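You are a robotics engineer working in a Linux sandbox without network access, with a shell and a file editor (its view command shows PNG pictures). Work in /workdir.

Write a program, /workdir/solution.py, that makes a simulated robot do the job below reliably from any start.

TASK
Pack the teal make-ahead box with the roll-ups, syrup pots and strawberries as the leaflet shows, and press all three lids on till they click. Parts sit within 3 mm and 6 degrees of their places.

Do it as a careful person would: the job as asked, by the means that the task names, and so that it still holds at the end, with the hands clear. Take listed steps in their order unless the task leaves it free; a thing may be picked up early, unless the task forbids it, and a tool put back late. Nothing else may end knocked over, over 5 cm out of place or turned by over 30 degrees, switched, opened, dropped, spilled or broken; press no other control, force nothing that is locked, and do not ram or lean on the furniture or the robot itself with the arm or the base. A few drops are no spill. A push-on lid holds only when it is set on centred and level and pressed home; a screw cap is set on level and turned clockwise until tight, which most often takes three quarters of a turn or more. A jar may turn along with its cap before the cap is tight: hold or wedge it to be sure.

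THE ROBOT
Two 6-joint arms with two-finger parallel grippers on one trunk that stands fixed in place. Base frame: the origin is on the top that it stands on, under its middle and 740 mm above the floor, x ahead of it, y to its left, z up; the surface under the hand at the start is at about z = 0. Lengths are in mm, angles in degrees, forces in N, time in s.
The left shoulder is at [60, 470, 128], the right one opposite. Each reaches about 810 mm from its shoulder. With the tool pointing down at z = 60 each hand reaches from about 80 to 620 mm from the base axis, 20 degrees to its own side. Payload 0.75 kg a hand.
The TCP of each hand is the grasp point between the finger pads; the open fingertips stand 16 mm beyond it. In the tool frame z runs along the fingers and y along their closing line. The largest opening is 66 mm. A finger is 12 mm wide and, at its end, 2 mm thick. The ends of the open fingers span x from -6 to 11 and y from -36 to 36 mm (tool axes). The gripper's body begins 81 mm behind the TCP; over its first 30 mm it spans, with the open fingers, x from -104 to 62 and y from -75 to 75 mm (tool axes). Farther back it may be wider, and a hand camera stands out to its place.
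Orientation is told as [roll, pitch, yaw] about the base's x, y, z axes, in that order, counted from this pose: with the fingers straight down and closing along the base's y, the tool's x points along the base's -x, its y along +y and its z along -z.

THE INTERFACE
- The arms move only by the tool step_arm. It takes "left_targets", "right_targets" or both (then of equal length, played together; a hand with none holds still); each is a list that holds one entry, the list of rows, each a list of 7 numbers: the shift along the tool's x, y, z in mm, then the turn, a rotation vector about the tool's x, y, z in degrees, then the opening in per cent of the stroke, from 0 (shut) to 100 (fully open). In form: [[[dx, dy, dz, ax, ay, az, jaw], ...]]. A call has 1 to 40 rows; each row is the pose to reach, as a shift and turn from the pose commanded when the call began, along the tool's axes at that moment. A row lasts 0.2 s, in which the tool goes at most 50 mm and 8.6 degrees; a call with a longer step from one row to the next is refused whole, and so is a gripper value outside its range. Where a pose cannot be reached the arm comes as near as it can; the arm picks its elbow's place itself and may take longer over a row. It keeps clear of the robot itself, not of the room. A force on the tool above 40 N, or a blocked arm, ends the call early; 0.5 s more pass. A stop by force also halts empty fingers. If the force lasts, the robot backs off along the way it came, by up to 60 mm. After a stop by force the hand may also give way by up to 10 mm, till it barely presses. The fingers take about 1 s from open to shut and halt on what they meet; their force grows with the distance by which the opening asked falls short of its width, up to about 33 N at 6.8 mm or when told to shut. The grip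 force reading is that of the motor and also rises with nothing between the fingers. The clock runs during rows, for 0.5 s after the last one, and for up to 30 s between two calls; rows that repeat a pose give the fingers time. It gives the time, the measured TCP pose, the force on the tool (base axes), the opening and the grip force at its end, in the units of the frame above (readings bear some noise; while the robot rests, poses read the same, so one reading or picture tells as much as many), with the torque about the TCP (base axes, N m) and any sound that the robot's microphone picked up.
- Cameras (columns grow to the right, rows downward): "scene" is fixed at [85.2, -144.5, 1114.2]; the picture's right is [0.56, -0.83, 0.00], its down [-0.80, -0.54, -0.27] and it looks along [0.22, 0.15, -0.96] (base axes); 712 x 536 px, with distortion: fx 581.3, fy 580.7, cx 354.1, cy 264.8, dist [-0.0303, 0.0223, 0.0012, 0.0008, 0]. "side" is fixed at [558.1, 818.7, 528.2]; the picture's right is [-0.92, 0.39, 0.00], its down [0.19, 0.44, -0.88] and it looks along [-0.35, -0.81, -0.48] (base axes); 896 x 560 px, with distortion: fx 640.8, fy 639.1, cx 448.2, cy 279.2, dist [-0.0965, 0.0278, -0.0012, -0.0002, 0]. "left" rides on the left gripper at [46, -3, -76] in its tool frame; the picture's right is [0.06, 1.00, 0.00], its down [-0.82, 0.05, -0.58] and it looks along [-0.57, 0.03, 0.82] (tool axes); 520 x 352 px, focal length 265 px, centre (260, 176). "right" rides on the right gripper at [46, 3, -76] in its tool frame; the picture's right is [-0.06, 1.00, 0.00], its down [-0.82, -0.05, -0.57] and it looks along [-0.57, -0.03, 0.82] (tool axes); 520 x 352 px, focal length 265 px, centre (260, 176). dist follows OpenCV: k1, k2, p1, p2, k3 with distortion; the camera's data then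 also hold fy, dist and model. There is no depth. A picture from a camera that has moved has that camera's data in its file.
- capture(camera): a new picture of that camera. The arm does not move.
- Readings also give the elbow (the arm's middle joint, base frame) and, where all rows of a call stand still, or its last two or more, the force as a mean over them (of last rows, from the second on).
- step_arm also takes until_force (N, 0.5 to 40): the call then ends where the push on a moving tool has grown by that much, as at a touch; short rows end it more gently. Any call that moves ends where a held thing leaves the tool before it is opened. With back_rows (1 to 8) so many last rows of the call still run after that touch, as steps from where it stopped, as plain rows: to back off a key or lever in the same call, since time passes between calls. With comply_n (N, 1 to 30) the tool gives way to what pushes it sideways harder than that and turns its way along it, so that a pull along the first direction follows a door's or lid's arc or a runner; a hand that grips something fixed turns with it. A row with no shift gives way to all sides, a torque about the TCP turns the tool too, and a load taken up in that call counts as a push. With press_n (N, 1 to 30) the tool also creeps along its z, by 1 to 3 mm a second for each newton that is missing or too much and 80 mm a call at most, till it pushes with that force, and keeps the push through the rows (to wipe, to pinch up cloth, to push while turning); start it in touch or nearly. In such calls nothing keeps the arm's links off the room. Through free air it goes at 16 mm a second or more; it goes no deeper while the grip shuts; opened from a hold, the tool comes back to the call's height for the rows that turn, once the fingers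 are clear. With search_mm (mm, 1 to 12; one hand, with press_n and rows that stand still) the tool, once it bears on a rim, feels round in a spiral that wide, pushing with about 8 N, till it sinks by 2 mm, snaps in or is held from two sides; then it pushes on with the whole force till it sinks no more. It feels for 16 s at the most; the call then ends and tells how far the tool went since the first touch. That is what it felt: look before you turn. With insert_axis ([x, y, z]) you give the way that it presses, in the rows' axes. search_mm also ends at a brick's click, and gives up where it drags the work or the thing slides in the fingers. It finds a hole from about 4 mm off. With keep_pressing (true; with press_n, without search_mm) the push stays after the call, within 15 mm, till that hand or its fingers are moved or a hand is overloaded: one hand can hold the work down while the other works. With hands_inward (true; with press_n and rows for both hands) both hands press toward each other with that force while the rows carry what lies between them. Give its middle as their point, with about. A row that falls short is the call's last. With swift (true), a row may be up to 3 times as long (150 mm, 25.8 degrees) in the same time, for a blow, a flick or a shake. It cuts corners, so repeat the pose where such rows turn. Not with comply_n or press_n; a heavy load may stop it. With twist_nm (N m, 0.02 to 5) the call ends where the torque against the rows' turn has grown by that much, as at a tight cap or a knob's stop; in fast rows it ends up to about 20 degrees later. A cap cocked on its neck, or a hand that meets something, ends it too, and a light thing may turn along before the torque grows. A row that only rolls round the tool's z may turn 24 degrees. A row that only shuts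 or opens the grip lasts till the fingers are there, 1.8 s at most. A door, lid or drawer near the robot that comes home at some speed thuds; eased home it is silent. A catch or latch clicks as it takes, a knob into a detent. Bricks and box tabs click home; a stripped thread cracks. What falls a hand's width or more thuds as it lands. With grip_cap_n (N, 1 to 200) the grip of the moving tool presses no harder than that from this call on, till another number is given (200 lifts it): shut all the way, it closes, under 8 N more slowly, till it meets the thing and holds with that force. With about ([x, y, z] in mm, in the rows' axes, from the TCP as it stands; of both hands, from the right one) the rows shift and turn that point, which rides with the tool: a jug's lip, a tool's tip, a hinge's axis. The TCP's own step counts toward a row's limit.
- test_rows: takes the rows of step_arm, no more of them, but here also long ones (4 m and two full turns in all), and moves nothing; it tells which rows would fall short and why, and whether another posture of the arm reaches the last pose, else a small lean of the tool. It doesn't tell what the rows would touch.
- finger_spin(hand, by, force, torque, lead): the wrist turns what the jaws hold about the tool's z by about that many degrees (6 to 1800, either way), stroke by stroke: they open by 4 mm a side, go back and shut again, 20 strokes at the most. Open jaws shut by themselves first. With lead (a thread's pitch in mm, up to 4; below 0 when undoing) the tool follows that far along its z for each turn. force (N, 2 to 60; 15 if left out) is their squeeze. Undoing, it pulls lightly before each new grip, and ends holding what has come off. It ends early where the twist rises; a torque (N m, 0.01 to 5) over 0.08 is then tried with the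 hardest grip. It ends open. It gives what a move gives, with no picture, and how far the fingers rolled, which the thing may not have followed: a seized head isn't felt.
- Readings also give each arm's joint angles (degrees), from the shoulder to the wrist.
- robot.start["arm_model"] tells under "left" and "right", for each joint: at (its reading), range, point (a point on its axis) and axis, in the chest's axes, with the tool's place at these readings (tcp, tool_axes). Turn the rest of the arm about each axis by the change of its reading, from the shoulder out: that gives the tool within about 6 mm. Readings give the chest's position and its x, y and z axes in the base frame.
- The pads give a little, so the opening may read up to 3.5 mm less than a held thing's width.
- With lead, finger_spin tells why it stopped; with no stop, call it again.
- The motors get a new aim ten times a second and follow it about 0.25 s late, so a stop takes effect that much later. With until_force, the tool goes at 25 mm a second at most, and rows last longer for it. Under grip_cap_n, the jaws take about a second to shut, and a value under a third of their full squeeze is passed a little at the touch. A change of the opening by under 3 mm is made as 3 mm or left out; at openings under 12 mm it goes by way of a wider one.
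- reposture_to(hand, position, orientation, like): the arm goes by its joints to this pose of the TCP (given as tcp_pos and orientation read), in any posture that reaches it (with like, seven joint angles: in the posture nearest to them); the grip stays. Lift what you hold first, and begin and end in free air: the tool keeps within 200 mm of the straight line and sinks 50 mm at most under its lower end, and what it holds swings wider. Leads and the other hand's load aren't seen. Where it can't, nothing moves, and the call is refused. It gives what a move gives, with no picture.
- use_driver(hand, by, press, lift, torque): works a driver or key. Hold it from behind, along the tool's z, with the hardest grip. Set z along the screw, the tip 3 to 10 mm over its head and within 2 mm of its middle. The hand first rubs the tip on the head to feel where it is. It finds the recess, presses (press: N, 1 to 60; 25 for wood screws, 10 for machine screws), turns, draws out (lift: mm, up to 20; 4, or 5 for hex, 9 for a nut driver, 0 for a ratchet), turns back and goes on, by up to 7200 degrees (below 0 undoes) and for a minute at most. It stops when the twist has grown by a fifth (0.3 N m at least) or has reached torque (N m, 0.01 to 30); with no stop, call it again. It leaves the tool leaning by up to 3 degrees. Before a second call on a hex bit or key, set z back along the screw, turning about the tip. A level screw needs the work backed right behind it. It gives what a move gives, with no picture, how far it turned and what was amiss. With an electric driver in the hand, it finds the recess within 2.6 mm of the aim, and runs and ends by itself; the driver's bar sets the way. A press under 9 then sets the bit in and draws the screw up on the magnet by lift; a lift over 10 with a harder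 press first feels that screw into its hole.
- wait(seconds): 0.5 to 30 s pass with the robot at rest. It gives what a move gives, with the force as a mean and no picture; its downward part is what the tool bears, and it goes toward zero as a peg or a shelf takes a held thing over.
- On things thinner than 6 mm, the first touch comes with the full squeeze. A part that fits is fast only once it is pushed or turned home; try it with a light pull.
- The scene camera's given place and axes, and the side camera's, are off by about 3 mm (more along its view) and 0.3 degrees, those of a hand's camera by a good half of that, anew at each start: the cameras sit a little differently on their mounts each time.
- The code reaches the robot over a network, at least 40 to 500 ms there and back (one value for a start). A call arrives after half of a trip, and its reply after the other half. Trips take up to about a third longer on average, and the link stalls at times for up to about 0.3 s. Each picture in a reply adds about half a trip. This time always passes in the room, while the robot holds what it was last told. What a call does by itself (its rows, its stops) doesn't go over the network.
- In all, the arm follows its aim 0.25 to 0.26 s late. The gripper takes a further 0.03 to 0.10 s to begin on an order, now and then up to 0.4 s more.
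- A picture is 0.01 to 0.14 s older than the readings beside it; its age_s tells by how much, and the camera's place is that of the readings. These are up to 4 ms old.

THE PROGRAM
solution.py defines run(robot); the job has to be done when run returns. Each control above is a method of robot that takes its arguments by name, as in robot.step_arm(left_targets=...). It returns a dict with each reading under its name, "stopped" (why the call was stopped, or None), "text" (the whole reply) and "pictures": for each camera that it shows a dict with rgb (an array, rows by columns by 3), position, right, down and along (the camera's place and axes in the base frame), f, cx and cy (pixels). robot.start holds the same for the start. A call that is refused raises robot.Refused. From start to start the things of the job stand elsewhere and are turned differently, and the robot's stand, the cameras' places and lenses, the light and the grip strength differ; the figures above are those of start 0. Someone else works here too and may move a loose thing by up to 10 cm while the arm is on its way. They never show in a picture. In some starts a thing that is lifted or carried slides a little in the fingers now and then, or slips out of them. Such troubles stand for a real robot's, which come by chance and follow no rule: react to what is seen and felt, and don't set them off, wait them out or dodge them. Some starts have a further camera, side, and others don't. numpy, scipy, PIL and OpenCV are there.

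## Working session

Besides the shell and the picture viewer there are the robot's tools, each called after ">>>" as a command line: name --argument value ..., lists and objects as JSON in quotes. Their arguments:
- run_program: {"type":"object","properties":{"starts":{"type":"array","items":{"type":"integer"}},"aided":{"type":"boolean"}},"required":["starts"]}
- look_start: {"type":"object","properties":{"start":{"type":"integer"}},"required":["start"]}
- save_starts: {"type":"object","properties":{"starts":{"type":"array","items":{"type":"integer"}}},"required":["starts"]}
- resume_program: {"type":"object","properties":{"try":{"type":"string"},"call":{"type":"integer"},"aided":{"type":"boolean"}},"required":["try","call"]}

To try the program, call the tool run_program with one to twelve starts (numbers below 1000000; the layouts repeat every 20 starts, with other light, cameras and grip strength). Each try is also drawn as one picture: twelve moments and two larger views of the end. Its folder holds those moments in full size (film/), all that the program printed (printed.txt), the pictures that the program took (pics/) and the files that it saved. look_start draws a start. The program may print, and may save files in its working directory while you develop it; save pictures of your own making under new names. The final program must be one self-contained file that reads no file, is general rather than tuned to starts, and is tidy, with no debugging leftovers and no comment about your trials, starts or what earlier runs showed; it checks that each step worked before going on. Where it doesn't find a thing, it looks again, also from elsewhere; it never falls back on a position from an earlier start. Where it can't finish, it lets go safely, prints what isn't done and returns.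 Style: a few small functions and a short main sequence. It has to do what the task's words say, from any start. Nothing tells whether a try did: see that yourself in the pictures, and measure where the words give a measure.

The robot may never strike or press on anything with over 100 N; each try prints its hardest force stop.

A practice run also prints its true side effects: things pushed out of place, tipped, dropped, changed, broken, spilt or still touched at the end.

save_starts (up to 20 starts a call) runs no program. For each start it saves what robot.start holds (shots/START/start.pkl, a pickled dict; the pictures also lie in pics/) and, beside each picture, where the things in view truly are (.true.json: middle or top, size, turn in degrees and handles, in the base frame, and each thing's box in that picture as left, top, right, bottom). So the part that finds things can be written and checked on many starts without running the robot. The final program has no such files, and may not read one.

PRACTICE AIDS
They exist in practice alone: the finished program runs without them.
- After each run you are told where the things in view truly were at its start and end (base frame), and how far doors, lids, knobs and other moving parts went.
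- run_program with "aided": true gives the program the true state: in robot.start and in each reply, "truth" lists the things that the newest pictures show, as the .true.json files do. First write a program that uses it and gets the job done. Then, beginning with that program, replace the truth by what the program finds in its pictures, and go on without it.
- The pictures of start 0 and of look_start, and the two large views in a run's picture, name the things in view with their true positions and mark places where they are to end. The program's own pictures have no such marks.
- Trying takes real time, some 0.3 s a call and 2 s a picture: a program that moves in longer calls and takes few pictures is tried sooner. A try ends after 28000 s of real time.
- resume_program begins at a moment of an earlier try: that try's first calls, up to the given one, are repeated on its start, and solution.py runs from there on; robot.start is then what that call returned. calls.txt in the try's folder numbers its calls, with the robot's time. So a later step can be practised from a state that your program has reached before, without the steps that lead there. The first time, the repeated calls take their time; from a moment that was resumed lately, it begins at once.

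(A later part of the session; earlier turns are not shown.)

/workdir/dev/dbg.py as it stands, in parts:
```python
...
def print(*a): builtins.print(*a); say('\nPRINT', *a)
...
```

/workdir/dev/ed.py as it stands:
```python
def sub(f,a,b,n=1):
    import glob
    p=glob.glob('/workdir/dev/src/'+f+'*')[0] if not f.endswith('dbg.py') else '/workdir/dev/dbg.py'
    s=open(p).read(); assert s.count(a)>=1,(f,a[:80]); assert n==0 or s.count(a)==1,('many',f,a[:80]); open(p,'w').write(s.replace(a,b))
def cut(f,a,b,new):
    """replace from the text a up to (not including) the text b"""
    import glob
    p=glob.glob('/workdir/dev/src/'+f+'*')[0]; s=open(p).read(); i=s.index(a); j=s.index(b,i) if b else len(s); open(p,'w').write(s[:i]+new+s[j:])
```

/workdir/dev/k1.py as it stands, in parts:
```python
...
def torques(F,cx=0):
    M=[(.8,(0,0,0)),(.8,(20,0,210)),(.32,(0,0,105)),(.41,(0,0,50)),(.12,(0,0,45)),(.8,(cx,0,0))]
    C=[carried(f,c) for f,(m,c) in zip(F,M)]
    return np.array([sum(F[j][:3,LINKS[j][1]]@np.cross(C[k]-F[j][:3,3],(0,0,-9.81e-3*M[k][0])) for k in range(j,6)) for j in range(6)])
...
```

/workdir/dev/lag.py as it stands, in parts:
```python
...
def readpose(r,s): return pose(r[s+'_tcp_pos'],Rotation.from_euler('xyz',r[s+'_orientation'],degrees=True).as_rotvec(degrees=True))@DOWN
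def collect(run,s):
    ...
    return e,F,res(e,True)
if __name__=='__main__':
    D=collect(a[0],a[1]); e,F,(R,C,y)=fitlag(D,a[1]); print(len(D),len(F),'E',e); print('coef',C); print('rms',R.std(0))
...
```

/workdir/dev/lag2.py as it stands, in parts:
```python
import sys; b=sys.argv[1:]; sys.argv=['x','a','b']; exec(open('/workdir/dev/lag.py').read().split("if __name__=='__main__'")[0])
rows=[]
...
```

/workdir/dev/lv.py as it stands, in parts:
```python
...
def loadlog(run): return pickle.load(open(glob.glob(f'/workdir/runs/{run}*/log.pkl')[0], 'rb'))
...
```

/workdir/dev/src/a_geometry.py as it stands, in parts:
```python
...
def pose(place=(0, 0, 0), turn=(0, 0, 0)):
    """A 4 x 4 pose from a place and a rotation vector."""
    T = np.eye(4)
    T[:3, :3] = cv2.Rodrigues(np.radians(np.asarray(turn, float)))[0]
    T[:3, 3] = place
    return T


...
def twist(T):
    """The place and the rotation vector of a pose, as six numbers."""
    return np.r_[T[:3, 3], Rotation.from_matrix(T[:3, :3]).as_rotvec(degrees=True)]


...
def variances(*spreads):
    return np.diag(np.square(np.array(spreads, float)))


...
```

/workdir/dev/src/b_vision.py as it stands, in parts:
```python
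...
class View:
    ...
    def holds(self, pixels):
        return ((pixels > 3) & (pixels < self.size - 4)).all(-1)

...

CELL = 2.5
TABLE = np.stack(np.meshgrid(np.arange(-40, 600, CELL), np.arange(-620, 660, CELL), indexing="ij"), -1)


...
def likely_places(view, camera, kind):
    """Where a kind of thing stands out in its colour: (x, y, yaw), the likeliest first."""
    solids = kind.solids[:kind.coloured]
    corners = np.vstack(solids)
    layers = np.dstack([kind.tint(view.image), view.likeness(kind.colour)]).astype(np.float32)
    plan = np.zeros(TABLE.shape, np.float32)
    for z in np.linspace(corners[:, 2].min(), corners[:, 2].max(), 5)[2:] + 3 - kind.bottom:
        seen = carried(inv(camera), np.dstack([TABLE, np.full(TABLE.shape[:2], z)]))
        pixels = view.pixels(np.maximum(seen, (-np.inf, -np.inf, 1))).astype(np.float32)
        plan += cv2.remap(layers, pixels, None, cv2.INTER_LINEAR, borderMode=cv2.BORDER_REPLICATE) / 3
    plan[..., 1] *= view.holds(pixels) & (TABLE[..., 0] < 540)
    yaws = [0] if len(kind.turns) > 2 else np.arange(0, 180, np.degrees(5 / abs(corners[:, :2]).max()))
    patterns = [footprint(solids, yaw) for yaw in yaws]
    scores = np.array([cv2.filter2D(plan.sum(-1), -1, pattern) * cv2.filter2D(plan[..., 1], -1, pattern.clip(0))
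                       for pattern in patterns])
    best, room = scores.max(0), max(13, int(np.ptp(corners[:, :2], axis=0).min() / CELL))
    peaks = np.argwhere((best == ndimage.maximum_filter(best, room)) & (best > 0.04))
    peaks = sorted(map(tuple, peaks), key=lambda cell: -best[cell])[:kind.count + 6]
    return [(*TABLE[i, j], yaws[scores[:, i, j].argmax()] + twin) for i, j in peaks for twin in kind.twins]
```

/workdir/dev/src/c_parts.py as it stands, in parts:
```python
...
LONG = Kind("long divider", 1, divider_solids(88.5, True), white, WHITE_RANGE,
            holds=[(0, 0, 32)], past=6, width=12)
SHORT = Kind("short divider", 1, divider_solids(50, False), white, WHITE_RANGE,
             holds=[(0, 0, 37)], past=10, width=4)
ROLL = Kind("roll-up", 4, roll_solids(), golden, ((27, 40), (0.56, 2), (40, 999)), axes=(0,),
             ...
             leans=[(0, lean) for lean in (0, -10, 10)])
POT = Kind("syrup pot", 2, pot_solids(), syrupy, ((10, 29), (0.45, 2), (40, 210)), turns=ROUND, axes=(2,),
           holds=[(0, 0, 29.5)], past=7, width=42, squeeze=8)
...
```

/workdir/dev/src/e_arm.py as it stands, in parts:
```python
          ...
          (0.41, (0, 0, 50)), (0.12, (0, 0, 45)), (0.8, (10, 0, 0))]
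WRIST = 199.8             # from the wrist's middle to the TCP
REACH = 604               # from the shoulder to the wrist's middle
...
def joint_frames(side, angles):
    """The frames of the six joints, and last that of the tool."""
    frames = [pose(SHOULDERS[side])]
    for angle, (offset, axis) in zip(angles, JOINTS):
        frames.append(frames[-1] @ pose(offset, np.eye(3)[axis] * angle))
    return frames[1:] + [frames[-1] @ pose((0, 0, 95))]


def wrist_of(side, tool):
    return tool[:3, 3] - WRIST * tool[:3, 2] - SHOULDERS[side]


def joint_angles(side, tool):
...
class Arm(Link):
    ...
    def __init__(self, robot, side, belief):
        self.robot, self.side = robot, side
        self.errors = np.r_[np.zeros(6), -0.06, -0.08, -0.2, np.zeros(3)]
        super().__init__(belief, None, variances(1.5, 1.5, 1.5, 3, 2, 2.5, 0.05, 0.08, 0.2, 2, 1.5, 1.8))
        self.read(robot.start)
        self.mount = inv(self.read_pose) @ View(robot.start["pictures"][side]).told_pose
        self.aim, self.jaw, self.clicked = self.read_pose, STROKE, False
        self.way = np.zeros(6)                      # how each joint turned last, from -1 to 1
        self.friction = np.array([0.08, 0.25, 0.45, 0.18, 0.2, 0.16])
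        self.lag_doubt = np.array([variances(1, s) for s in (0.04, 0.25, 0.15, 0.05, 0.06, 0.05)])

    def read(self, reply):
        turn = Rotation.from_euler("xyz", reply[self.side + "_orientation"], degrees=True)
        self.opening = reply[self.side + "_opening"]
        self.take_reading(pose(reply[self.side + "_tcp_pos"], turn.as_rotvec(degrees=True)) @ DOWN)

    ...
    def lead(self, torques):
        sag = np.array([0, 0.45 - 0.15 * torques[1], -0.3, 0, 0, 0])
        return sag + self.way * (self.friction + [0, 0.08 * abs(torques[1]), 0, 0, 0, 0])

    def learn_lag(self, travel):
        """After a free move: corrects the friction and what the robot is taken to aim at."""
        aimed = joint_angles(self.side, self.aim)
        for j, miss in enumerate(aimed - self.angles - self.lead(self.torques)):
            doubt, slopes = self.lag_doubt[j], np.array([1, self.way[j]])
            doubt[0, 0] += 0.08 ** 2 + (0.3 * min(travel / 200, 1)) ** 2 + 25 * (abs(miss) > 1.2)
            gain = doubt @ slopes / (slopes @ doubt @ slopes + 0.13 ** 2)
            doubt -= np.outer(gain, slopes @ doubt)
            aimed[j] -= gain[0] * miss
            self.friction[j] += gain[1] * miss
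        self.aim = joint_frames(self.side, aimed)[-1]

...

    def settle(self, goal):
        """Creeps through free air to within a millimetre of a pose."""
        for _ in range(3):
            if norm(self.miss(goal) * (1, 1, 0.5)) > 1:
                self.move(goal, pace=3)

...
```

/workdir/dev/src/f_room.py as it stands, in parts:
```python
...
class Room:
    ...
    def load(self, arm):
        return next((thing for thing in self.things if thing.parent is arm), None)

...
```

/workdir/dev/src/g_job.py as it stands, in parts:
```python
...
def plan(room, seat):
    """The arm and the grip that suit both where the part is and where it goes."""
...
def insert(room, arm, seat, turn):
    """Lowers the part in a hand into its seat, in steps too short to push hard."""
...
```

```bash
cd /workdir; cat > dev/lag3.py <<'EOF'
import sys; b=sys.argv[1:]; sys.argv=['x','a','b']; exec(open('/workdir/dev/lag.py').read().split("if __name__=='__main__'")[0])
import os
if not os.path.exists('/workdir/w/lag3.pkl'):
    S=[]
    for f in sorted(glob.glob('/workdir/runs/02[456]*/log.pkl')):
        run=f.split('/')[-2]
        for s in ('left','right'):
            D=collect(run,s); start=readpose(loadlog(run)[0]['r'],s)
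            for d in D: d.pop('path')
            S.append((s,start,D))
    pickle.dump(S,open('/workdir/w/lag3.pkl','wb'))
S=pickle.load(open('/workdir/w/lag3.pkl','rb'))
def replay(k=0,floor=.08,walk=.3,meas=.13,big=1.2,fr=(0.08, 0.25, 0.45, 0.18, 0.2, 0.16),fd=(0.04, 0.25, 0.15, 0.05, 0.06, 0.05),sag=lambda t:np.array([0, 0.45 - 0.15 * t[1], -0.3, 0, 0, 0]),ft=.08):
    out=[]
    for s,start,D in S:
        aim=last=start; read=start; friction=np.array(fr,float); doubts=np.array([variances(1,x) for x in fd])
        for i,d in enumerate(D):
            aim=aim@inv(last)@d['aim']; last=d['aim']; travel=norm(twist(inv(read)@d['read'])*(1,1,1,2,2,2)); read=d['read']
            if not d['free']: continue
            way=d['way']; lead=sag(d['t'])+way*(friction+[0,ft*abs(d['t'][1]),0,0,0,0]); aimed=joint_angles(s,aim)
            e=joint_frames(s,aimed-lead)[-1][:3,3]-read[:3,3]
            if i>6: out.append((travel,norm(wrist_of(s,read)),norm(e[:2]),abs(e[2])))
            sens=norm([joint_angles(s,pose(-x*np.sign(wrist_of(s,aim)))@aim)-aimed for x in np.eye(3)],axis=0)
            for j,miss in enumerate(aimed-d['q']-lead):
                doubt,sl=doubts[j],np.array([1,way[j]])
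                doubt[0,0]+=floor**2+(k*sens[j])**2+(walk*min(travel/200,1))**2+25*(abs(miss)>big)
                g=doubt@sl/(sl@doubt@sl+meas**2); doubt-=np.outer(g,sl@doubt); aimed[j]-=g[0]*miss; friction[j]+=g[1]*miss
            aim=joint_frames(s,aimed)[-1]
    X=np.array(out); r=lambda m:'%.2f/%.2f(%d)'%(np.sqrt(np.mean(np.minimum(X[m,2],6)**2)),np.sqrt(np.mean(np.minimum(X[m,3],8)**2)),m.sum())
    return ' '.join([r((X[:,0]<45)&(X[:,1]<540)),r((X[:,0]<45)&(X[:,1]>=540)),r((X[:,0]>=45)&(X[:,1]<540)),r((X[:,0]>=45)&(X[:,1]>=540))])
print('short near | short far | long near | long far')
for o in b: print(o,eval('replay(%s)'%o),flush=True)
EOF
python3 dev/lag3.py "" "k=.6" "k=.6,big=3" "k=.6,floor=.04,big=3" "k=.4,floor=.04,big=3,meas=.2" "k=.6,big=3,meas=.2" "k=.6,big=3,meas=.2,walk=.15" "k=.6,big=3,meas=.3,walk=.15" "k=.4,big=3,meas=.2,walk=.15,sag=lambda t:-np.array([0,.14,.13,.4,.4,0])*t"
```

```text
short near | short far | long near | long far
 1.19/0.98(708) 1.38/2.40(97) 1.68/1.54(1636) 2.25/2.26(125)
k=.6 1.20/1.02(708) 1.36/2.39(97) 1.71/1.56(1636) 2.27/2.26(125)
k=.6,big=3 1.19/1.02(708) 1.36/2.40(97) 1.71/1.56(1636) 2.28/2.29(125)
k=.6,floor=.04,big=3 1.19/1.01(708) 1.37/2.40(97) 1.71/1.56(1636) 2.28/2.29(125)
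k=.4,floor=.04,big=3,meas=.2 1.18/0.96(708) 1.39/2.34(97) 1.62/1.49(1636) 2.22/2.33(125)
k=.6,big=3,meas=.2 1.18/0.98(708) 1.37/2.37(97) 1.65/1.50(1636) 2.21/2.30(125)
k=.6,big=3,meas=.2,walk=.15 1.19/0.98(708) 1.40/2.39(97) 1.62/1.47(1636) 2.15/2.31(125)
k=.6,big=3,meas=.3,walk=.15 1.19/0.98(708) 1.44/2.39(97) 1.56/1.41(1636) 2.12/2.28(125)
k=.4,big=3,meas=.2,walk=.15,sag=lambda t:-np.array([0,.14,.13,.4,.4,0])*t 1.12/0.95(708) 1.34/2.40(97) 1.52/1.25(1636) 2.30/2.24(125)
```

```bash
cd /workdir; S="sag=lambda t:-np.array([0,.14,.13,.4,.4,0])*t"; python3 dev/lag3.py "meas=.2,walk=.15,floor=.1,$S" "meas=.2,walk=.1,floor=.1,$S" "meas=.25,walk=.1,floor=.1,$S" "meas=.2,walk=.1,floor=.14,$S" "meas=.2,walk=.1,floor=.1,big=2,$S" "meas=.2,walk=.1,floor=.1,big=2,fr=(.1,.25,.42,.16,.22,.18),ft=.07,$S" "meas=.2,walk=.1,floor=.1,big=2,fr=(.1,.25,.42,.16,.22,.18),ft=.07,fd=(.03,.15,.1,.04,.05,.04),$S" | sed 's/sag=.*\*t//'
```

```text
short near | short far | long near | long far
meas=.2,walk=.15,floor=.1, 1.12/0.95(708) 1.36/2.46(97) 1.51/1.24(1636) 2.31/2.27(125)
meas=.2,walk=.1,floor=.1, 1.11/0.94(708) 1.38/2.49(97) 1.49/1.23(1636) 2.32/2.30(125)
meas=.25,walk=.1,floor=.1, 1.11/0.96(708) 1.47/2.55(97) 1.46/1.20(1636) 2.31/2.27(125)
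meas=.2,walk=.1,floor=.14, 1.12/0.96(708) 1.33/2.45(97) 1.52/1.25(1636) 2.30/2.18(125)
meas=.2,walk=.1,floor=.1,big=2, 1.11/0.93(708) 1.38/2.73(97) 1.49/1.22(1636) 2.31/2.40(125)
meas=.2,walk=.1,floor=.1,big=2,fr=(.1,.25,.42,.16,.22,.18),ft=.07, 1.09/0.93(708) 1.37/2.66(97) 1.49/1.22(1636) 2.38/2.46(125)
meas=.2,walk=.1,floor=.1,big=2,fr=(.1,.25,.42,.16,.22,.18),ft=.07,fd=(.03,.15,.1,.04,.05,.04), 1.09/0.93(708) 1.37/2.65(97) 1.48/1.21(1636) 2.37/2.46(125)
```

```bash
cd /workdir; cp -r dev/src w/src_026; cat > w/e.py <<'EOF'
import sys; sys.path.insert(0,'/workdir/dev'); from ed import *
# arm: lag model and steering
sub('e','np.array([0.08, 0.25, 0.45, 0.18, 0.2, 0.16])','np.array([0.1, 0.25, 0.42, 0.16, 0.22, 0.18])')
sub('e','''        sag = np.array([0, 0.45 - 0.15 * torques[1], -0.3, 0, 0, 0])
        return sag + self.way * (self.friction + [0, 0.08 * abs(torques[1]), 0, 0, 0, 0])''',
'''        return self.way * (self.friction + [0, 0.07 * abs(torques[1]), 0, 0, 0, 0]) - SAG * torques''')
sub('e','''WRIST = 199.8 ''','''SAG = np.array([0, 0.14, 0.13, 0.4, 0.4, 0])    # degrees for each N m
WRIST = 199.8 ''')
sub('e','0.08 ** 2 + (0.3 * min(travel / 200, 1)) ** 2 + 25 * (abs(miss) > 1.2)','0.12 ** 2 + (0.12 * min(travel / 200, 1)) ** 2 + 25 * (abs(miss) > 1.2)')
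sub('e','slopes + 0.13 ** 2)','slopes + 0.2 ** 2)')
sub('e','''    def settle(self, goal):''','''    def steer(self, goal):
        """After a move in touch: makes up for a sideways miss in the moves to come."""
        self.aim = pose(0.7 * np.clip(self.miss(goal), -4, 4) * (1, 1, 0)) @ self.aim

    def settle(self, goal):''')
# parts
sub('c','holds=[(0, 0, 32)], past=6, width=12)','holds=[(0, 0, 32)], past=6, width=12, leans=[(0, lean) for lean in (0, -20, 20)])')
sub('c','holds=[(0, 0, 37)], past=10, width=4)','holds=[(0, 0, 37)], past=10, width=4, leans=[(0, lean) for lean in (0, -20, 20)])')
sub('c','((10, 29), (0.45, 2), (40, 210))','((10, 29), (0.45, 2), (40, 999))')
# vision
cut('b','    scores = np.array([cv2.filter2D(plan.sum(-1)','    best, room','''    scores = np.array([cv2.filter2D(plan.sum(-1), -1, pattern) * cv2.filter2D(plan[..., 1], -1, pattern.clip(0))
                       for pattern in patterns])
''')
sub('b','''    plan[..., 1] *= view.holds(pixels) & (TABLE[..., 0] < 540)
''','''    plan[..., 0] -= GLARE * (seen[..., 2] > 0) * 0
    plan[..., 1] = (plan[..., 1] + GLARE) * (view.holds(pixels) & (TABLE[..., 0] < 540))
''')
sub('b','''    plan[..., 0] -= GLARE * (seen[..., 2] > 0) * 0
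''','')
cut('b','    scores = np.array([cv2.filter2D(plan.sum(-1)','    best, room','''    stand_out, coloured = plan.sum(-1), (plan[..., 1] + GLARE) * (view.holds(pixels) & (TABLE[..., 0] < 540))
    scores = np.array([cv2.filter2D(stand_out, -1, pattern) * cv2.filter2D(coloured, -1, pattern.clip(0))
                       for pattern in patterns])
''')
sub('b','''    plan[..., 1] = (plan[..., 1] + GLARE) * (view.holds(pixels) & (TABLE[..., 0] < 540))
''','')
sub('b','''    peaks = sorted(map(tuple, peaks), key=lambda cell: -best[cell])[:kind.count + 6]
    return [(*TABLE[i, j], yaws[scores[:, i, j].argmax()] + twin) for i, j in peaks for twin in kind.twins]''',
'''    peaks = sorted(map(tuple, peaks), key=lambda cell: -best[cell])
    return [(*TABLE[i, j], yaws[scores[:, i, j].argmax()]) for i, j in peaks]''')
sub('b','CELL = 2.5\n','CELL = 2.5\nGLARE = 0.15              # what a place counts where glare may have washed the colour out\n')
EOF
python3 w/e.py; cat dev/ed.py; sed -n '/^def likely_places/,$p' dev/src/b_vision.py
```

```text
def sub(f,a,b,n=1):
    import glob
    p=glob.glob('/workdir/dev/src/'+f+'*')[0] if not f.endswith('dbg.py') else '/workdir/dev/dbg.py'
    s=open(p).read(); assert s.count(a)>=1,(f,a[:80]); assert n==0 or s.count(a)==1,('many',f,a[:80]); open(p,'w').write(s.replace(a,b))
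def cut(f,a,b,new):
    """replace from the text a up to (not including) the text b"""
    import glob
    p=glob.glob('/workdir/dev/src/'+f+'*')[0]; s=open(p).read(); i=s.index(a); j=s.index(b,i) if b else len(s); open(p,'w').write(s[:i]+new+s[j:])
def likely_places(view, camera, kind):
    """Where a kind of thing stands out in its colour: (x, y, yaw), the likeliest first."""
    solids = kind.solids[:kind.coloured]
    corners = np.vstack(solids)
    layers = np.dstack([kind.tint(view.image), view.likeness(kind.colour)]).astype(np.float32)
    plan = np.zeros(TABLE.shape, np.float32)
    for z in np.linspace(corners[:, 2].min(), corners[:, 2].max(), 5)[2:] + 3 - kind.bottom:
        seen = carried(inv(camera), np.dstack([TABLE, np.full(TABLE.shape[:2], z)]))
        pixels = view.pixels(np.maximum(seen, (-np.inf, -np.inf, 1))).astype(np.float32)
        plan += cv2.remap(layers, pixels, None, cv2.INTER_LINEAR, borderMode=cv2.BORDER_REPLICATE) / 3
    yaws = [0] if len(kind.turns) > 2 else np.arange(0, 180, np.degrees(5 / abs(corners[:, :2]).max()))
    patterns = [footprint(solids, yaw) for yaw in yaws]
    stand_out, coloured = plan.sum(-1), (plan[..., 1] + GLARE) * (view.holds(pixels) & (TABLE[..., 0] < 540))
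    scores = np.array([cv2.filter2D(stand_out, -1, pattern) * cv2.filter2D(coloured, -1, pattern.clip(0))
                       for pattern in patterns])
    best, room = scores.max(0), max(13, int(np.ptp(corners[:, :2], axis=0).min() / CELL))
    peaks = np.argwhere((best == ndimage.maximum_filter(best, room)) & (best > 0.04))
    peaks = sorted(map(tuple, peaks), key=lambda cell: -best[cell])
    return [(*TABLE[i, j], yaws[scores[:, i, j].argmax()]) for i, j in peaks]
```

```bash
cd /workdir && wc -l dev/src/*.py && cat dev/src/a_geometry.py dev/src/b_vision.py
```

```text
  170 dev/src/a_geometry.py
  191 dev/src/b_vision.py
  194 dev/src/c_parts.py
   70 dev/src/d_belief.py
  233 dev/src/e_arm.py
  192 dev/src/f_room.py
  426 dev/src/g_job.py
 1476 total
"""Packs the make-ahead box as its leaflet shows and presses the three lids on.

The scene camera finds the things; the hand cameras measure them by matching
outlines of known shapes. The same pictures calibrate the arms, whose motor
readings are some degrees off. Lengths are in mm, angles in degrees.
"""
from collections import namedtuple
from dataclasses import dataclass
from functools import lru_cache
from itertools import product

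import cv2
import numpy as np
from numpy.linalg import inv, norm
from scipy import ndimage
from scipy.linalg import block_diag
from scipy.spatial import ConvexHull
from scipy.spatial.transform import Rotation


# ---------------------------------------------------------------- geometry

def pose(place=(0, 0, 0), turn=(0, 0, 0)):
    """A 4 x 4 pose from a place and a rotation vector."""
    T = np.eye(4)
    T[:3, :3] = cv2.Rodrigues(np.radians(np.asarray(turn, float)))[0]
    T[:3, 3] = place
    return T


def level(x=0, y=0, z=0, yaw=0):
    return pose((x, y, z), (0, 0, yaw))


def twist(T):
    """The place and the rotation vector of a pose, as six numbers."""
    return np.r_[T[:3, 3], Rotation.from_matrix(T[:3, :3]).as_rotvec(degrees=True)]


def nudged(T, step):
    return T @ pose(step[:3], step[3:])


DOWN = pose(turn=(0, 180, 0))


def raised(T, height):
    return level(z=height) @ T


def adjoint(T):
    """Turns small steps of the frame T into steps of the frame that T is told in."""
    R = T[:3, :3]
    return np.block([[R, np.radians(np.cross(T[:3, 3], R, axisb=0, axisc=0))], [0 * R, R]])


def heading(T):
    return np.degrees(np.arctan2(T[1, 0], T[0, 0]))


def upright(T, z=None):
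    """The level pose with the same place and heading, or else at this height."""
    return level(T[0, 3], T[1, 3], T[2, 3] if z is None else z, heading(T))


def apart(A, B):
    """The distance between two poses, seen from above."""
    return norm(A[:2, 3] - B[:2, 3])


def wrap(angle, period=360):
    return (angle + period / 2) % period - period / 2


def carried(T, points):
    return np.asarray(points, float) @ T[:3, :3].T + T[:3, 3]


def variances(*spreads):
    return np.diag(np.square(np.array(spreads, float)))


def block(xs, ys, zs):
    return np.array([(x, y, z) for x in xs for y in ys for z in zs], float)


def lathe(profile, sides=32):
    """The corners of a round solid from its (radius, height) profile."""
    a = np.arange(sides) * 2 * np.pi / sides
    return np.vstack([np.c_[r * np.cos(a), r * np.sin(a), np.full(sides, z)] for r, z in profile])


def rounded(x, y, radius, profile, steps=3):
    """Copies of an (outset, height) profile round a rectangle with round corners."""
    out, z = np.array(profile, float).T
    loop = []
    for k, (sx, sy) in enumerate([(1, 1), (-1, 1), (-1, -1), (1, -1)]):
        for a in (k + np.linspace(0, 1, steps + 1)) * np.pi / 2:
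            loop.append(np.c_[sx * (x - radius) + (radius + out) * np.cos(a),
                              sy * (y - radius) + (radius + out) * np.sin(a), z])
    return loop


def wall(loop):
    """The convex pieces between neighbouring profiles of a closed loop."""
    return [np.r_[a, b] for a, b in zip(loop, loop[1:] + loop[:1]) if norm(a - b) > 1e-6]


class Shape:
    """A union of convex solids, with sample points along its edges."""

    def __init__(self, solids, spacing=3.0):
        hulls = [ConvexHull(points) for points in solids]
        self.corners = [h.points[h.vertices] for h in hulls]
        self.planes = [np.unique(h.equations.round(5), axis=0) for h in hulls]
        every = np.vstack(self.corners)
        self.bounds = block(*zip(every.min(0), every.max(0)))
        samples = []
        for k, hull in enumerate(hulls):
            rows = self._edge_samples(hull, spacing)
            for planes in self.planes[:k] + self.planes[k + 1:]:
                rows = rows[(rows[:, :3] @ planes[:, :3].T + planes[:, 3]).max(1) > 0.02]
            samples.append(rows)
        samples = np.vstack(samples)
        self.points, self.along, self.face_a, self.face_b = np.split(samples[:, :12], 4, axis=1)
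        self.length, self.broad_a, self.broad_b = samples[:, 12], samples[:, 13] > 20, samples[:, 14] > 20
        self.sharp = (self.face_a * self.face_b).sum(1) < 0.6

    @staticmethod
    def _edge_samples(hull, spacing):
        rows, normals = [], hull.equations[:, :3]
        for i, triangle in enumerate(hull.simplices):
            for corner, j in enumerate(hull.neighbors[i]):
                if j > i and normals[i] @ normals[j] < 0.9999:
                    a, b = hull.points[np.delete(triangle, corner)]
                    size = norm(b - a)
                    n = max(1, round(size / spacing))
                    breadths = norm(np.cross(hull.points[hull.simplices[[i, j]]] - a, b - a), axis=2).max(1) / size
                    rows += [[*(a + (b - a) * (m + 0.5) / n), *(b - a) / size,
                              *normals[i], *normals[j], size / n, *breadths] for m in range(n)]
        return np.array(rows)

    @staticmethod
    def _near(seen, rays, grow):
        """Which rays pass through the rectangle round these points of a camera's frame."""
        if seen[:, 2].min() < 5:
            return np.full(len(rays), seen[:, 2].max() > 5)
        flat, margin = seen[:, :2] / seen[:, 2:], (2 * abs(grow) + 0.1) / seen[:, 2].min()
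        return ((rays[:, :2] > flat.min(0) - margin) & (rays[:, :2] < flat.max(0) + margin)).all(1)

    def depth(self, T, rays, grow=0.0):
        """How deep the rays (x, y, 1) of a camera go before they meet the shape at T."""
        depth, back = np.full(len(rays), np.inf), inv(T)
        if not self._near(carried(T, self.bounds), rays, grow).any():
            return depth
        origin, ways = back[:3, 3], rays @ back[:3, :3].T
        for corners, planes in zip(self.corners, self.planes):
            near = self._near(carried(T, corners), rays, grow)
            if near.any():
                slope = ways[near] @ planes[:, :3].T + 1e-12
                t = -(planes[:, :3] @ origin + planes[:, 3] - grow) / slope
                enter, leave = np.where(slope < 0, t, 0).max(1), np.where(slope > 0, t, np.inf).min(1)
                depth[near] = np.minimum(depth[near], np.where(enter < leave, enter, np.inf))
        return depth

    def gap(self, points):
        """About how far the nearest of these points is from the shape, up to 15; negative inside."""
        low, high = self.bounds[0] - 15, self.bounds[-1] + 15
        points = points[((points > low) & (points < high)).all(1)]
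        return min((points @ planes[:, :3].T + planes[:, 3]).max(1).min(initial=15) for planes in self.planes)


# ---------------------------------------------------------------- pictures

GRAZE = 0.3
WOOD = np.array([190, 152, 110])
WOOD_RANGE = ((18, 46), (0.25, 0.58), (60, 252))


def in_range(image, bounds):
    """From 0 to 1: whether colours lie within soft bounds of hue, saturation and value."""
    hsv = cv2.cvtColor(image.astype(np.float32), cv2.COLOR_RGB2HSV)
    hsv[..., 0] = (hsv[..., 0] + 60) % 360 - 60
    low, high = np.array(bounds, float).T
    return np.clip(np.minimum(hsv - low, high - hsv) / (4, 0.12, 50) + 0.5, 0, 1).prod(-1)


class View:
    """A picture without distortion."""

    def __init__(self, picture):
        rgb = picture["rgb"]
        self.focal = picture["f"]
        self.centre = np.array([picture["cx"], picture["cy"]]) - 0.5
        if picture.get("dist") is not None:
            u, v = self.centre
            given = np.array([[self.focal, 0, u], [0, picture["fy"], v], [0, 0, 1]])
            ideal = np.array([[self.focal, 0, u], [0, self.focal, v], [0, 0, 1]])
            rgb = cv2.undistort(rgb, given, np.array(picture["dist"], float), None, ideal)
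        self.image = cv2.GaussianBlur(rgb.astype(np.float32), (0, 0), 0.6)
        self.size = np.array(rgb.shape[1::-1])
        turn = Rotation.from_matrix(np.c_[picture["right"], picture["down"], picture["along"]])
        self.told_pose = pose(picture["position"], turn.as_rotvec(degrees=True))

    def pixels(self, points):
        return points[..., :2] / points[..., 2:] * self.focal + self.centre

    def rays(self, pixels):
        return np.c_[(pixels - self.centre) / self.focal, np.ones(len(pixels))]

    def holds(self, pixels):
        return ((pixels > 3) & (pixels < self.size - 4)).all(-1)

    def colours(self, pixels):
        return cv2.remap(self.image, pixels.astype(np.float32), None, cv2.INTER_LINEAR,
                         borderMode=cv2.BORDER_REPLICATE)

    def likeness(self, bounds):
        """How well each pixel lies in a colour range, with the table top as a white card."""
        wood = in_range(self.image, WOOD_RANGE) > 0.5
        gain = WOOD / np.median(self.image[wood], axis=0) if wood.mean() > 0.03 else 1
        return in_range(self.image * gain, bounds)


class Outline:
    """The edges of a shape that a view shows, given the shape's pose T in the camera."""

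    def __init__(self, view, shape, T, covers=()):
        points, turn = carried(T, shape.points), T[:3, :3]
        rays = points @ turn / norm(points, axis=1, keepdims=True)
        a, b = -(shape.face_a * rays).sum(1), -(shape.face_b * rays).sum(1)
        drawn = np.where(shape.sharp, (a > 0) | (b > 0), a * b < 0)
        # A broad face at a grazing angle mirrors what lies beyond it, so its far edge does not show.
        mirror = (np.maximum(a, b) < GRAZE) & np.where(a > b, shape.broad_a, shape.broad_b)
        i = np.flatnonzero(drawn & ~mirror & (points[:, 2] > 20))
        i = i[view.holds(view.pixels(points[i]))]
        for cover, place, grow in [*covers, (shape, T, -0.1)]:
            i = i[cover.depth(place, points[i] / points[i, 2:], grow) > points[i, 2] - 0.3]
        points, self.index = points[i], i
        self.pixels, self.play = view.pixels(points), 0.3 * view.focal / points[:, 2]
        step = view.pixels(points + 0.1 * shape.along[i] @ turn.T) - self.pixels + 1e-9
        self.tangent = step / norm(step, axis=1, keepdims=True)
        self.normal = self.tangent @ [[0, 1], [-1, 0]]
        inside = [np.isfinite(shape.depth(T, view.rays(self.pixels + s * self.normal))) for s in (0.6, -0.6)]
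        self.normal[inside[0]] *= -1
        self.outer = inside[0] != inside[1]
        self.weight = np.minimum(10 * norm(step, axis=1) * shape.length[i], 6) * np.where(self.outer, 1, 0.3)
        pull = np.c_[self.normal, -(self.normal * points[:, :2]).sum(1) / points[:, 2]]
        pull = pull * view.focal / points[:, 2:] @ turn
        self.slopes = np.c_[pull, np.radians(np.cross(shape.points[i], pull))]

    def evidence(self, view, tint, reach):
        """Where edges cross each sample's normal, and how much each looks like the shape's."""
        steps = np.arange(-2 * reach - 6, 2 * reach + 7) / 2
        line = self.pixels[:, None] + steps[:, None] * self.normal[:, None]
        strips = [view.colours(line + s * self.tangent[:, None]) for s in (-1, 0, 1)]
        colour = sum(strips) / 3
        scale = ndimage.uniform_filter1d(colour.mean(2), 9, axis=1) + 40
        change = norm(np.roll(colour, -1, 1) - np.roll(colour, 1, 1), axis=2) / scale
        sideways = norm(strips[2] - strips[0], axis=2) / scale / 2
        before, after = np.roll(change, 1, 1), np.roll(change, -1, 1)
        peak = (change > before) & (change >= after) & (abs(steps) <= reach)
        offset = steps + peak * 0.25 * (before - after) / np.minimum(before - 2 * change + after, -1e-6)
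        hue = tint(colour)
        drop = np.clip(np.roll(hue, 4, 1) - np.roll(hue, -4, 1), -0.2, 0.8)
        likeness = np.where(self.outer[:, None], 0.2 + drop, 0.6)
        return offset, peak * likeness * change ** 2 / (change ** 2 + 4 * sideways ** 2 + 0.04 ** 2)


def best_guess(outline, strength, doubt, reach):
    """The step of pose, among those that the doubt allows, that lays most samples on edges."""
    random = np.random.default_rng(0)
    rows, middle = np.arange(len(strength))[:, None], strength.shape[1] // 2
    mean, spread, firmness = np.zeros(6), doubt, inv(doubt)
    for blur in np.geomspace(max(reach / 5, 1.5), 0.8, 6):
        field = np.minimum(ndimage.gaussian_filter1d(strength, 2 * blur, axis=1) * 5 * blur, 1)
        guesses = random.multivariate_normal(mean, spread, 600, check_valid="ignore")
        columns = np.clip(np.rint(2 * outline.slopes @ guesses.T).astype(int) + middle, 0, 2 * middle)
        score = 0.1 * outline.weight @ field[rows, columns] - 0.5 * (guesses @ firmness * guesses).sum(1)
        best = guesses[np.argsort(score)[-30:]]
        mean, spread = best[-8:].mean(0), 1.5 * np.cov(best.T)
    return mean


Fit = namedtuple("Fit", "pose information pull share score length surprise")


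def match(view, shape, tint, T, doubt, covers=()):
    """Lays a shape on its edges, starting from T with the covariance doubt.

    Gives the pose, the information and the pull that the edges have on it, and how much
    they confirm of the silhouette (share) and of the whole length of edges in view (score);
    None if little is in view.
    """
    expected, firmness = T, inv(doubt)
    for stage in range(4):
        outline = Outline(view, shape, T, covers)
        if outline.weight.sum() < 25:
            return None
        J = outline.slopes
        if stage == 0:
            reach = int(np.clip(3 * np.sqrt(np.percentile((J @ doubt * J).sum(1), 80)), 3, 60))
            T = nudged(T, best_guess(outline, outline.evidence(view, tint, reach)[1], doubt, reach))
            continue
        offset, strength = outline.evidence(view, tint, 7)
        step, so_far = np.zeros(6), twist(inv(expected) @ T)
        for blur in np.geomspace(2.5 / stage, 0.6, 6):
            miss, width = offset - (J @ step)[:, None], np.hypot(blur, outline.play)
            vote = strength * np.exp(-0.5 * (miss / width[:, None]) ** 2)
            total = vote.sum(1)
            weight = outline.weight * total / (total + 0.15) / (15 * width ** 2)
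            information = J.T @ (J * weight[:, None])
            pull = J.T @ (weight * (vote * miss).sum(1) / (total + 1e-9))
            step += np.linalg.solve(information + firmness, pull - firmness @ (so_far + step))
        T = nudged(T, step)
    confirmed = np.minimum(total / np.where(outline.outer, 0.6, 0.45), 1)
    share, score = (np.average(confirmed, weights=outline.weight * k + 1e-6) for k in (outline.outer, 1))
    shift = twist(inv(expected) @ T)
    return Fit(T, information, firmness @ shift, share, score, outline.weight.sum(), shift @ firmness @ shift)


CELL = 2.5
GLARE = 0.15              # what a place counts where glare may have washed the colour out
TABLE = np.stack(np.meshgrid(np.arange(-40, 600, CELL), np.arange(-620, 660, CELL), indexing="ij"), -1)


def footprint(solids, yaw):
    """A pattern that is positive under the solids and negative round them."""
    corners = [carried(level(yaw=yaw), solid)[:, 1::-1] / CELL for solid in solids]
    half = int(abs(np.vstack(corners)).max()) + 7

    def filled(groups):
        mask = np.zeros((2 * half + 1, 2 * half + 1), np.uint8)
        for points in groups:
            cv2.fillConvexPoly(mask, cv2.convexHull(np.rint((points + half) * 8).astype(np.int32)), 1, shift=3)
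        return mask

    inside, distance = filled(corners), ndimage.distance_transform_edt(1 - filled([np.vstack(corners)]))
    round_it = (distance > 1) & (distance < 5)
    return (inside / inside.sum() - round_it / round_it.sum()).astype(np.float32)


def likely_places(view, camera, kind):
    """Where a kind of thing stands out in its colour: (x, y, yaw), the likeliest first."""
    solids = kind.solids[:kind.coloured]
    corners = np.vstack(solids)
    layers = np.dstack([kind.tint(view.image), view.likeness(kind.colour)]).astype(np.float32)
    plan = np.zeros(TABLE.shape, np.float32)
    for z in np.linspace(corners[:, 2].min(), corners[:, 2].max(), 5)[2:] + 3 - kind.bottom:
        seen = carried(inv(camera), np.dstack([TABLE, np.full(TABLE.shape[:2], z)]))
        pixels = view.pixels(np.maximum(seen, (-np.inf, -np.inf, 1))).astype(np.float32)
        plan += cv2.remap(layers, pixels, None, cv2.INTER_LINEAR, borderMode=cv2.BORDER_REPLICATE) / 3
    yaws = [0] if len(kind.turns) > 2 else np.arange(0, 180, np.degrees(5 / abs(corners[:, :2]).max()))
    patterns = [footprint(solids, yaw) for yaw in yaws]
    stand_out, coloured = plan.sum(-1), (plan[..., 1] + GLARE) * (view.holds(pixels) & (TABLE[..., 0] < 540))
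    scores = np.array([cv2.filter2D(stand_out, -1, pattern) * cv2.filter2D(coloured, -1, pattern.clip(0))
                       for pattern in patterns])
    best, room = scores.max(0), max(13, int(np.ptp(corners[:, :2], axis=0).min() / CELL))
    peaks = np.argwhere((best == ndimage.maximum_filter(best, room)) & (best > 0.04))
    peaks = sorted(map(tuple, peaks), key=lambda cell: -best[cell])
    return [(*TABLE[i, j], yaws[scores[:, i, j].argmax()]) for i, j in peaks]
```

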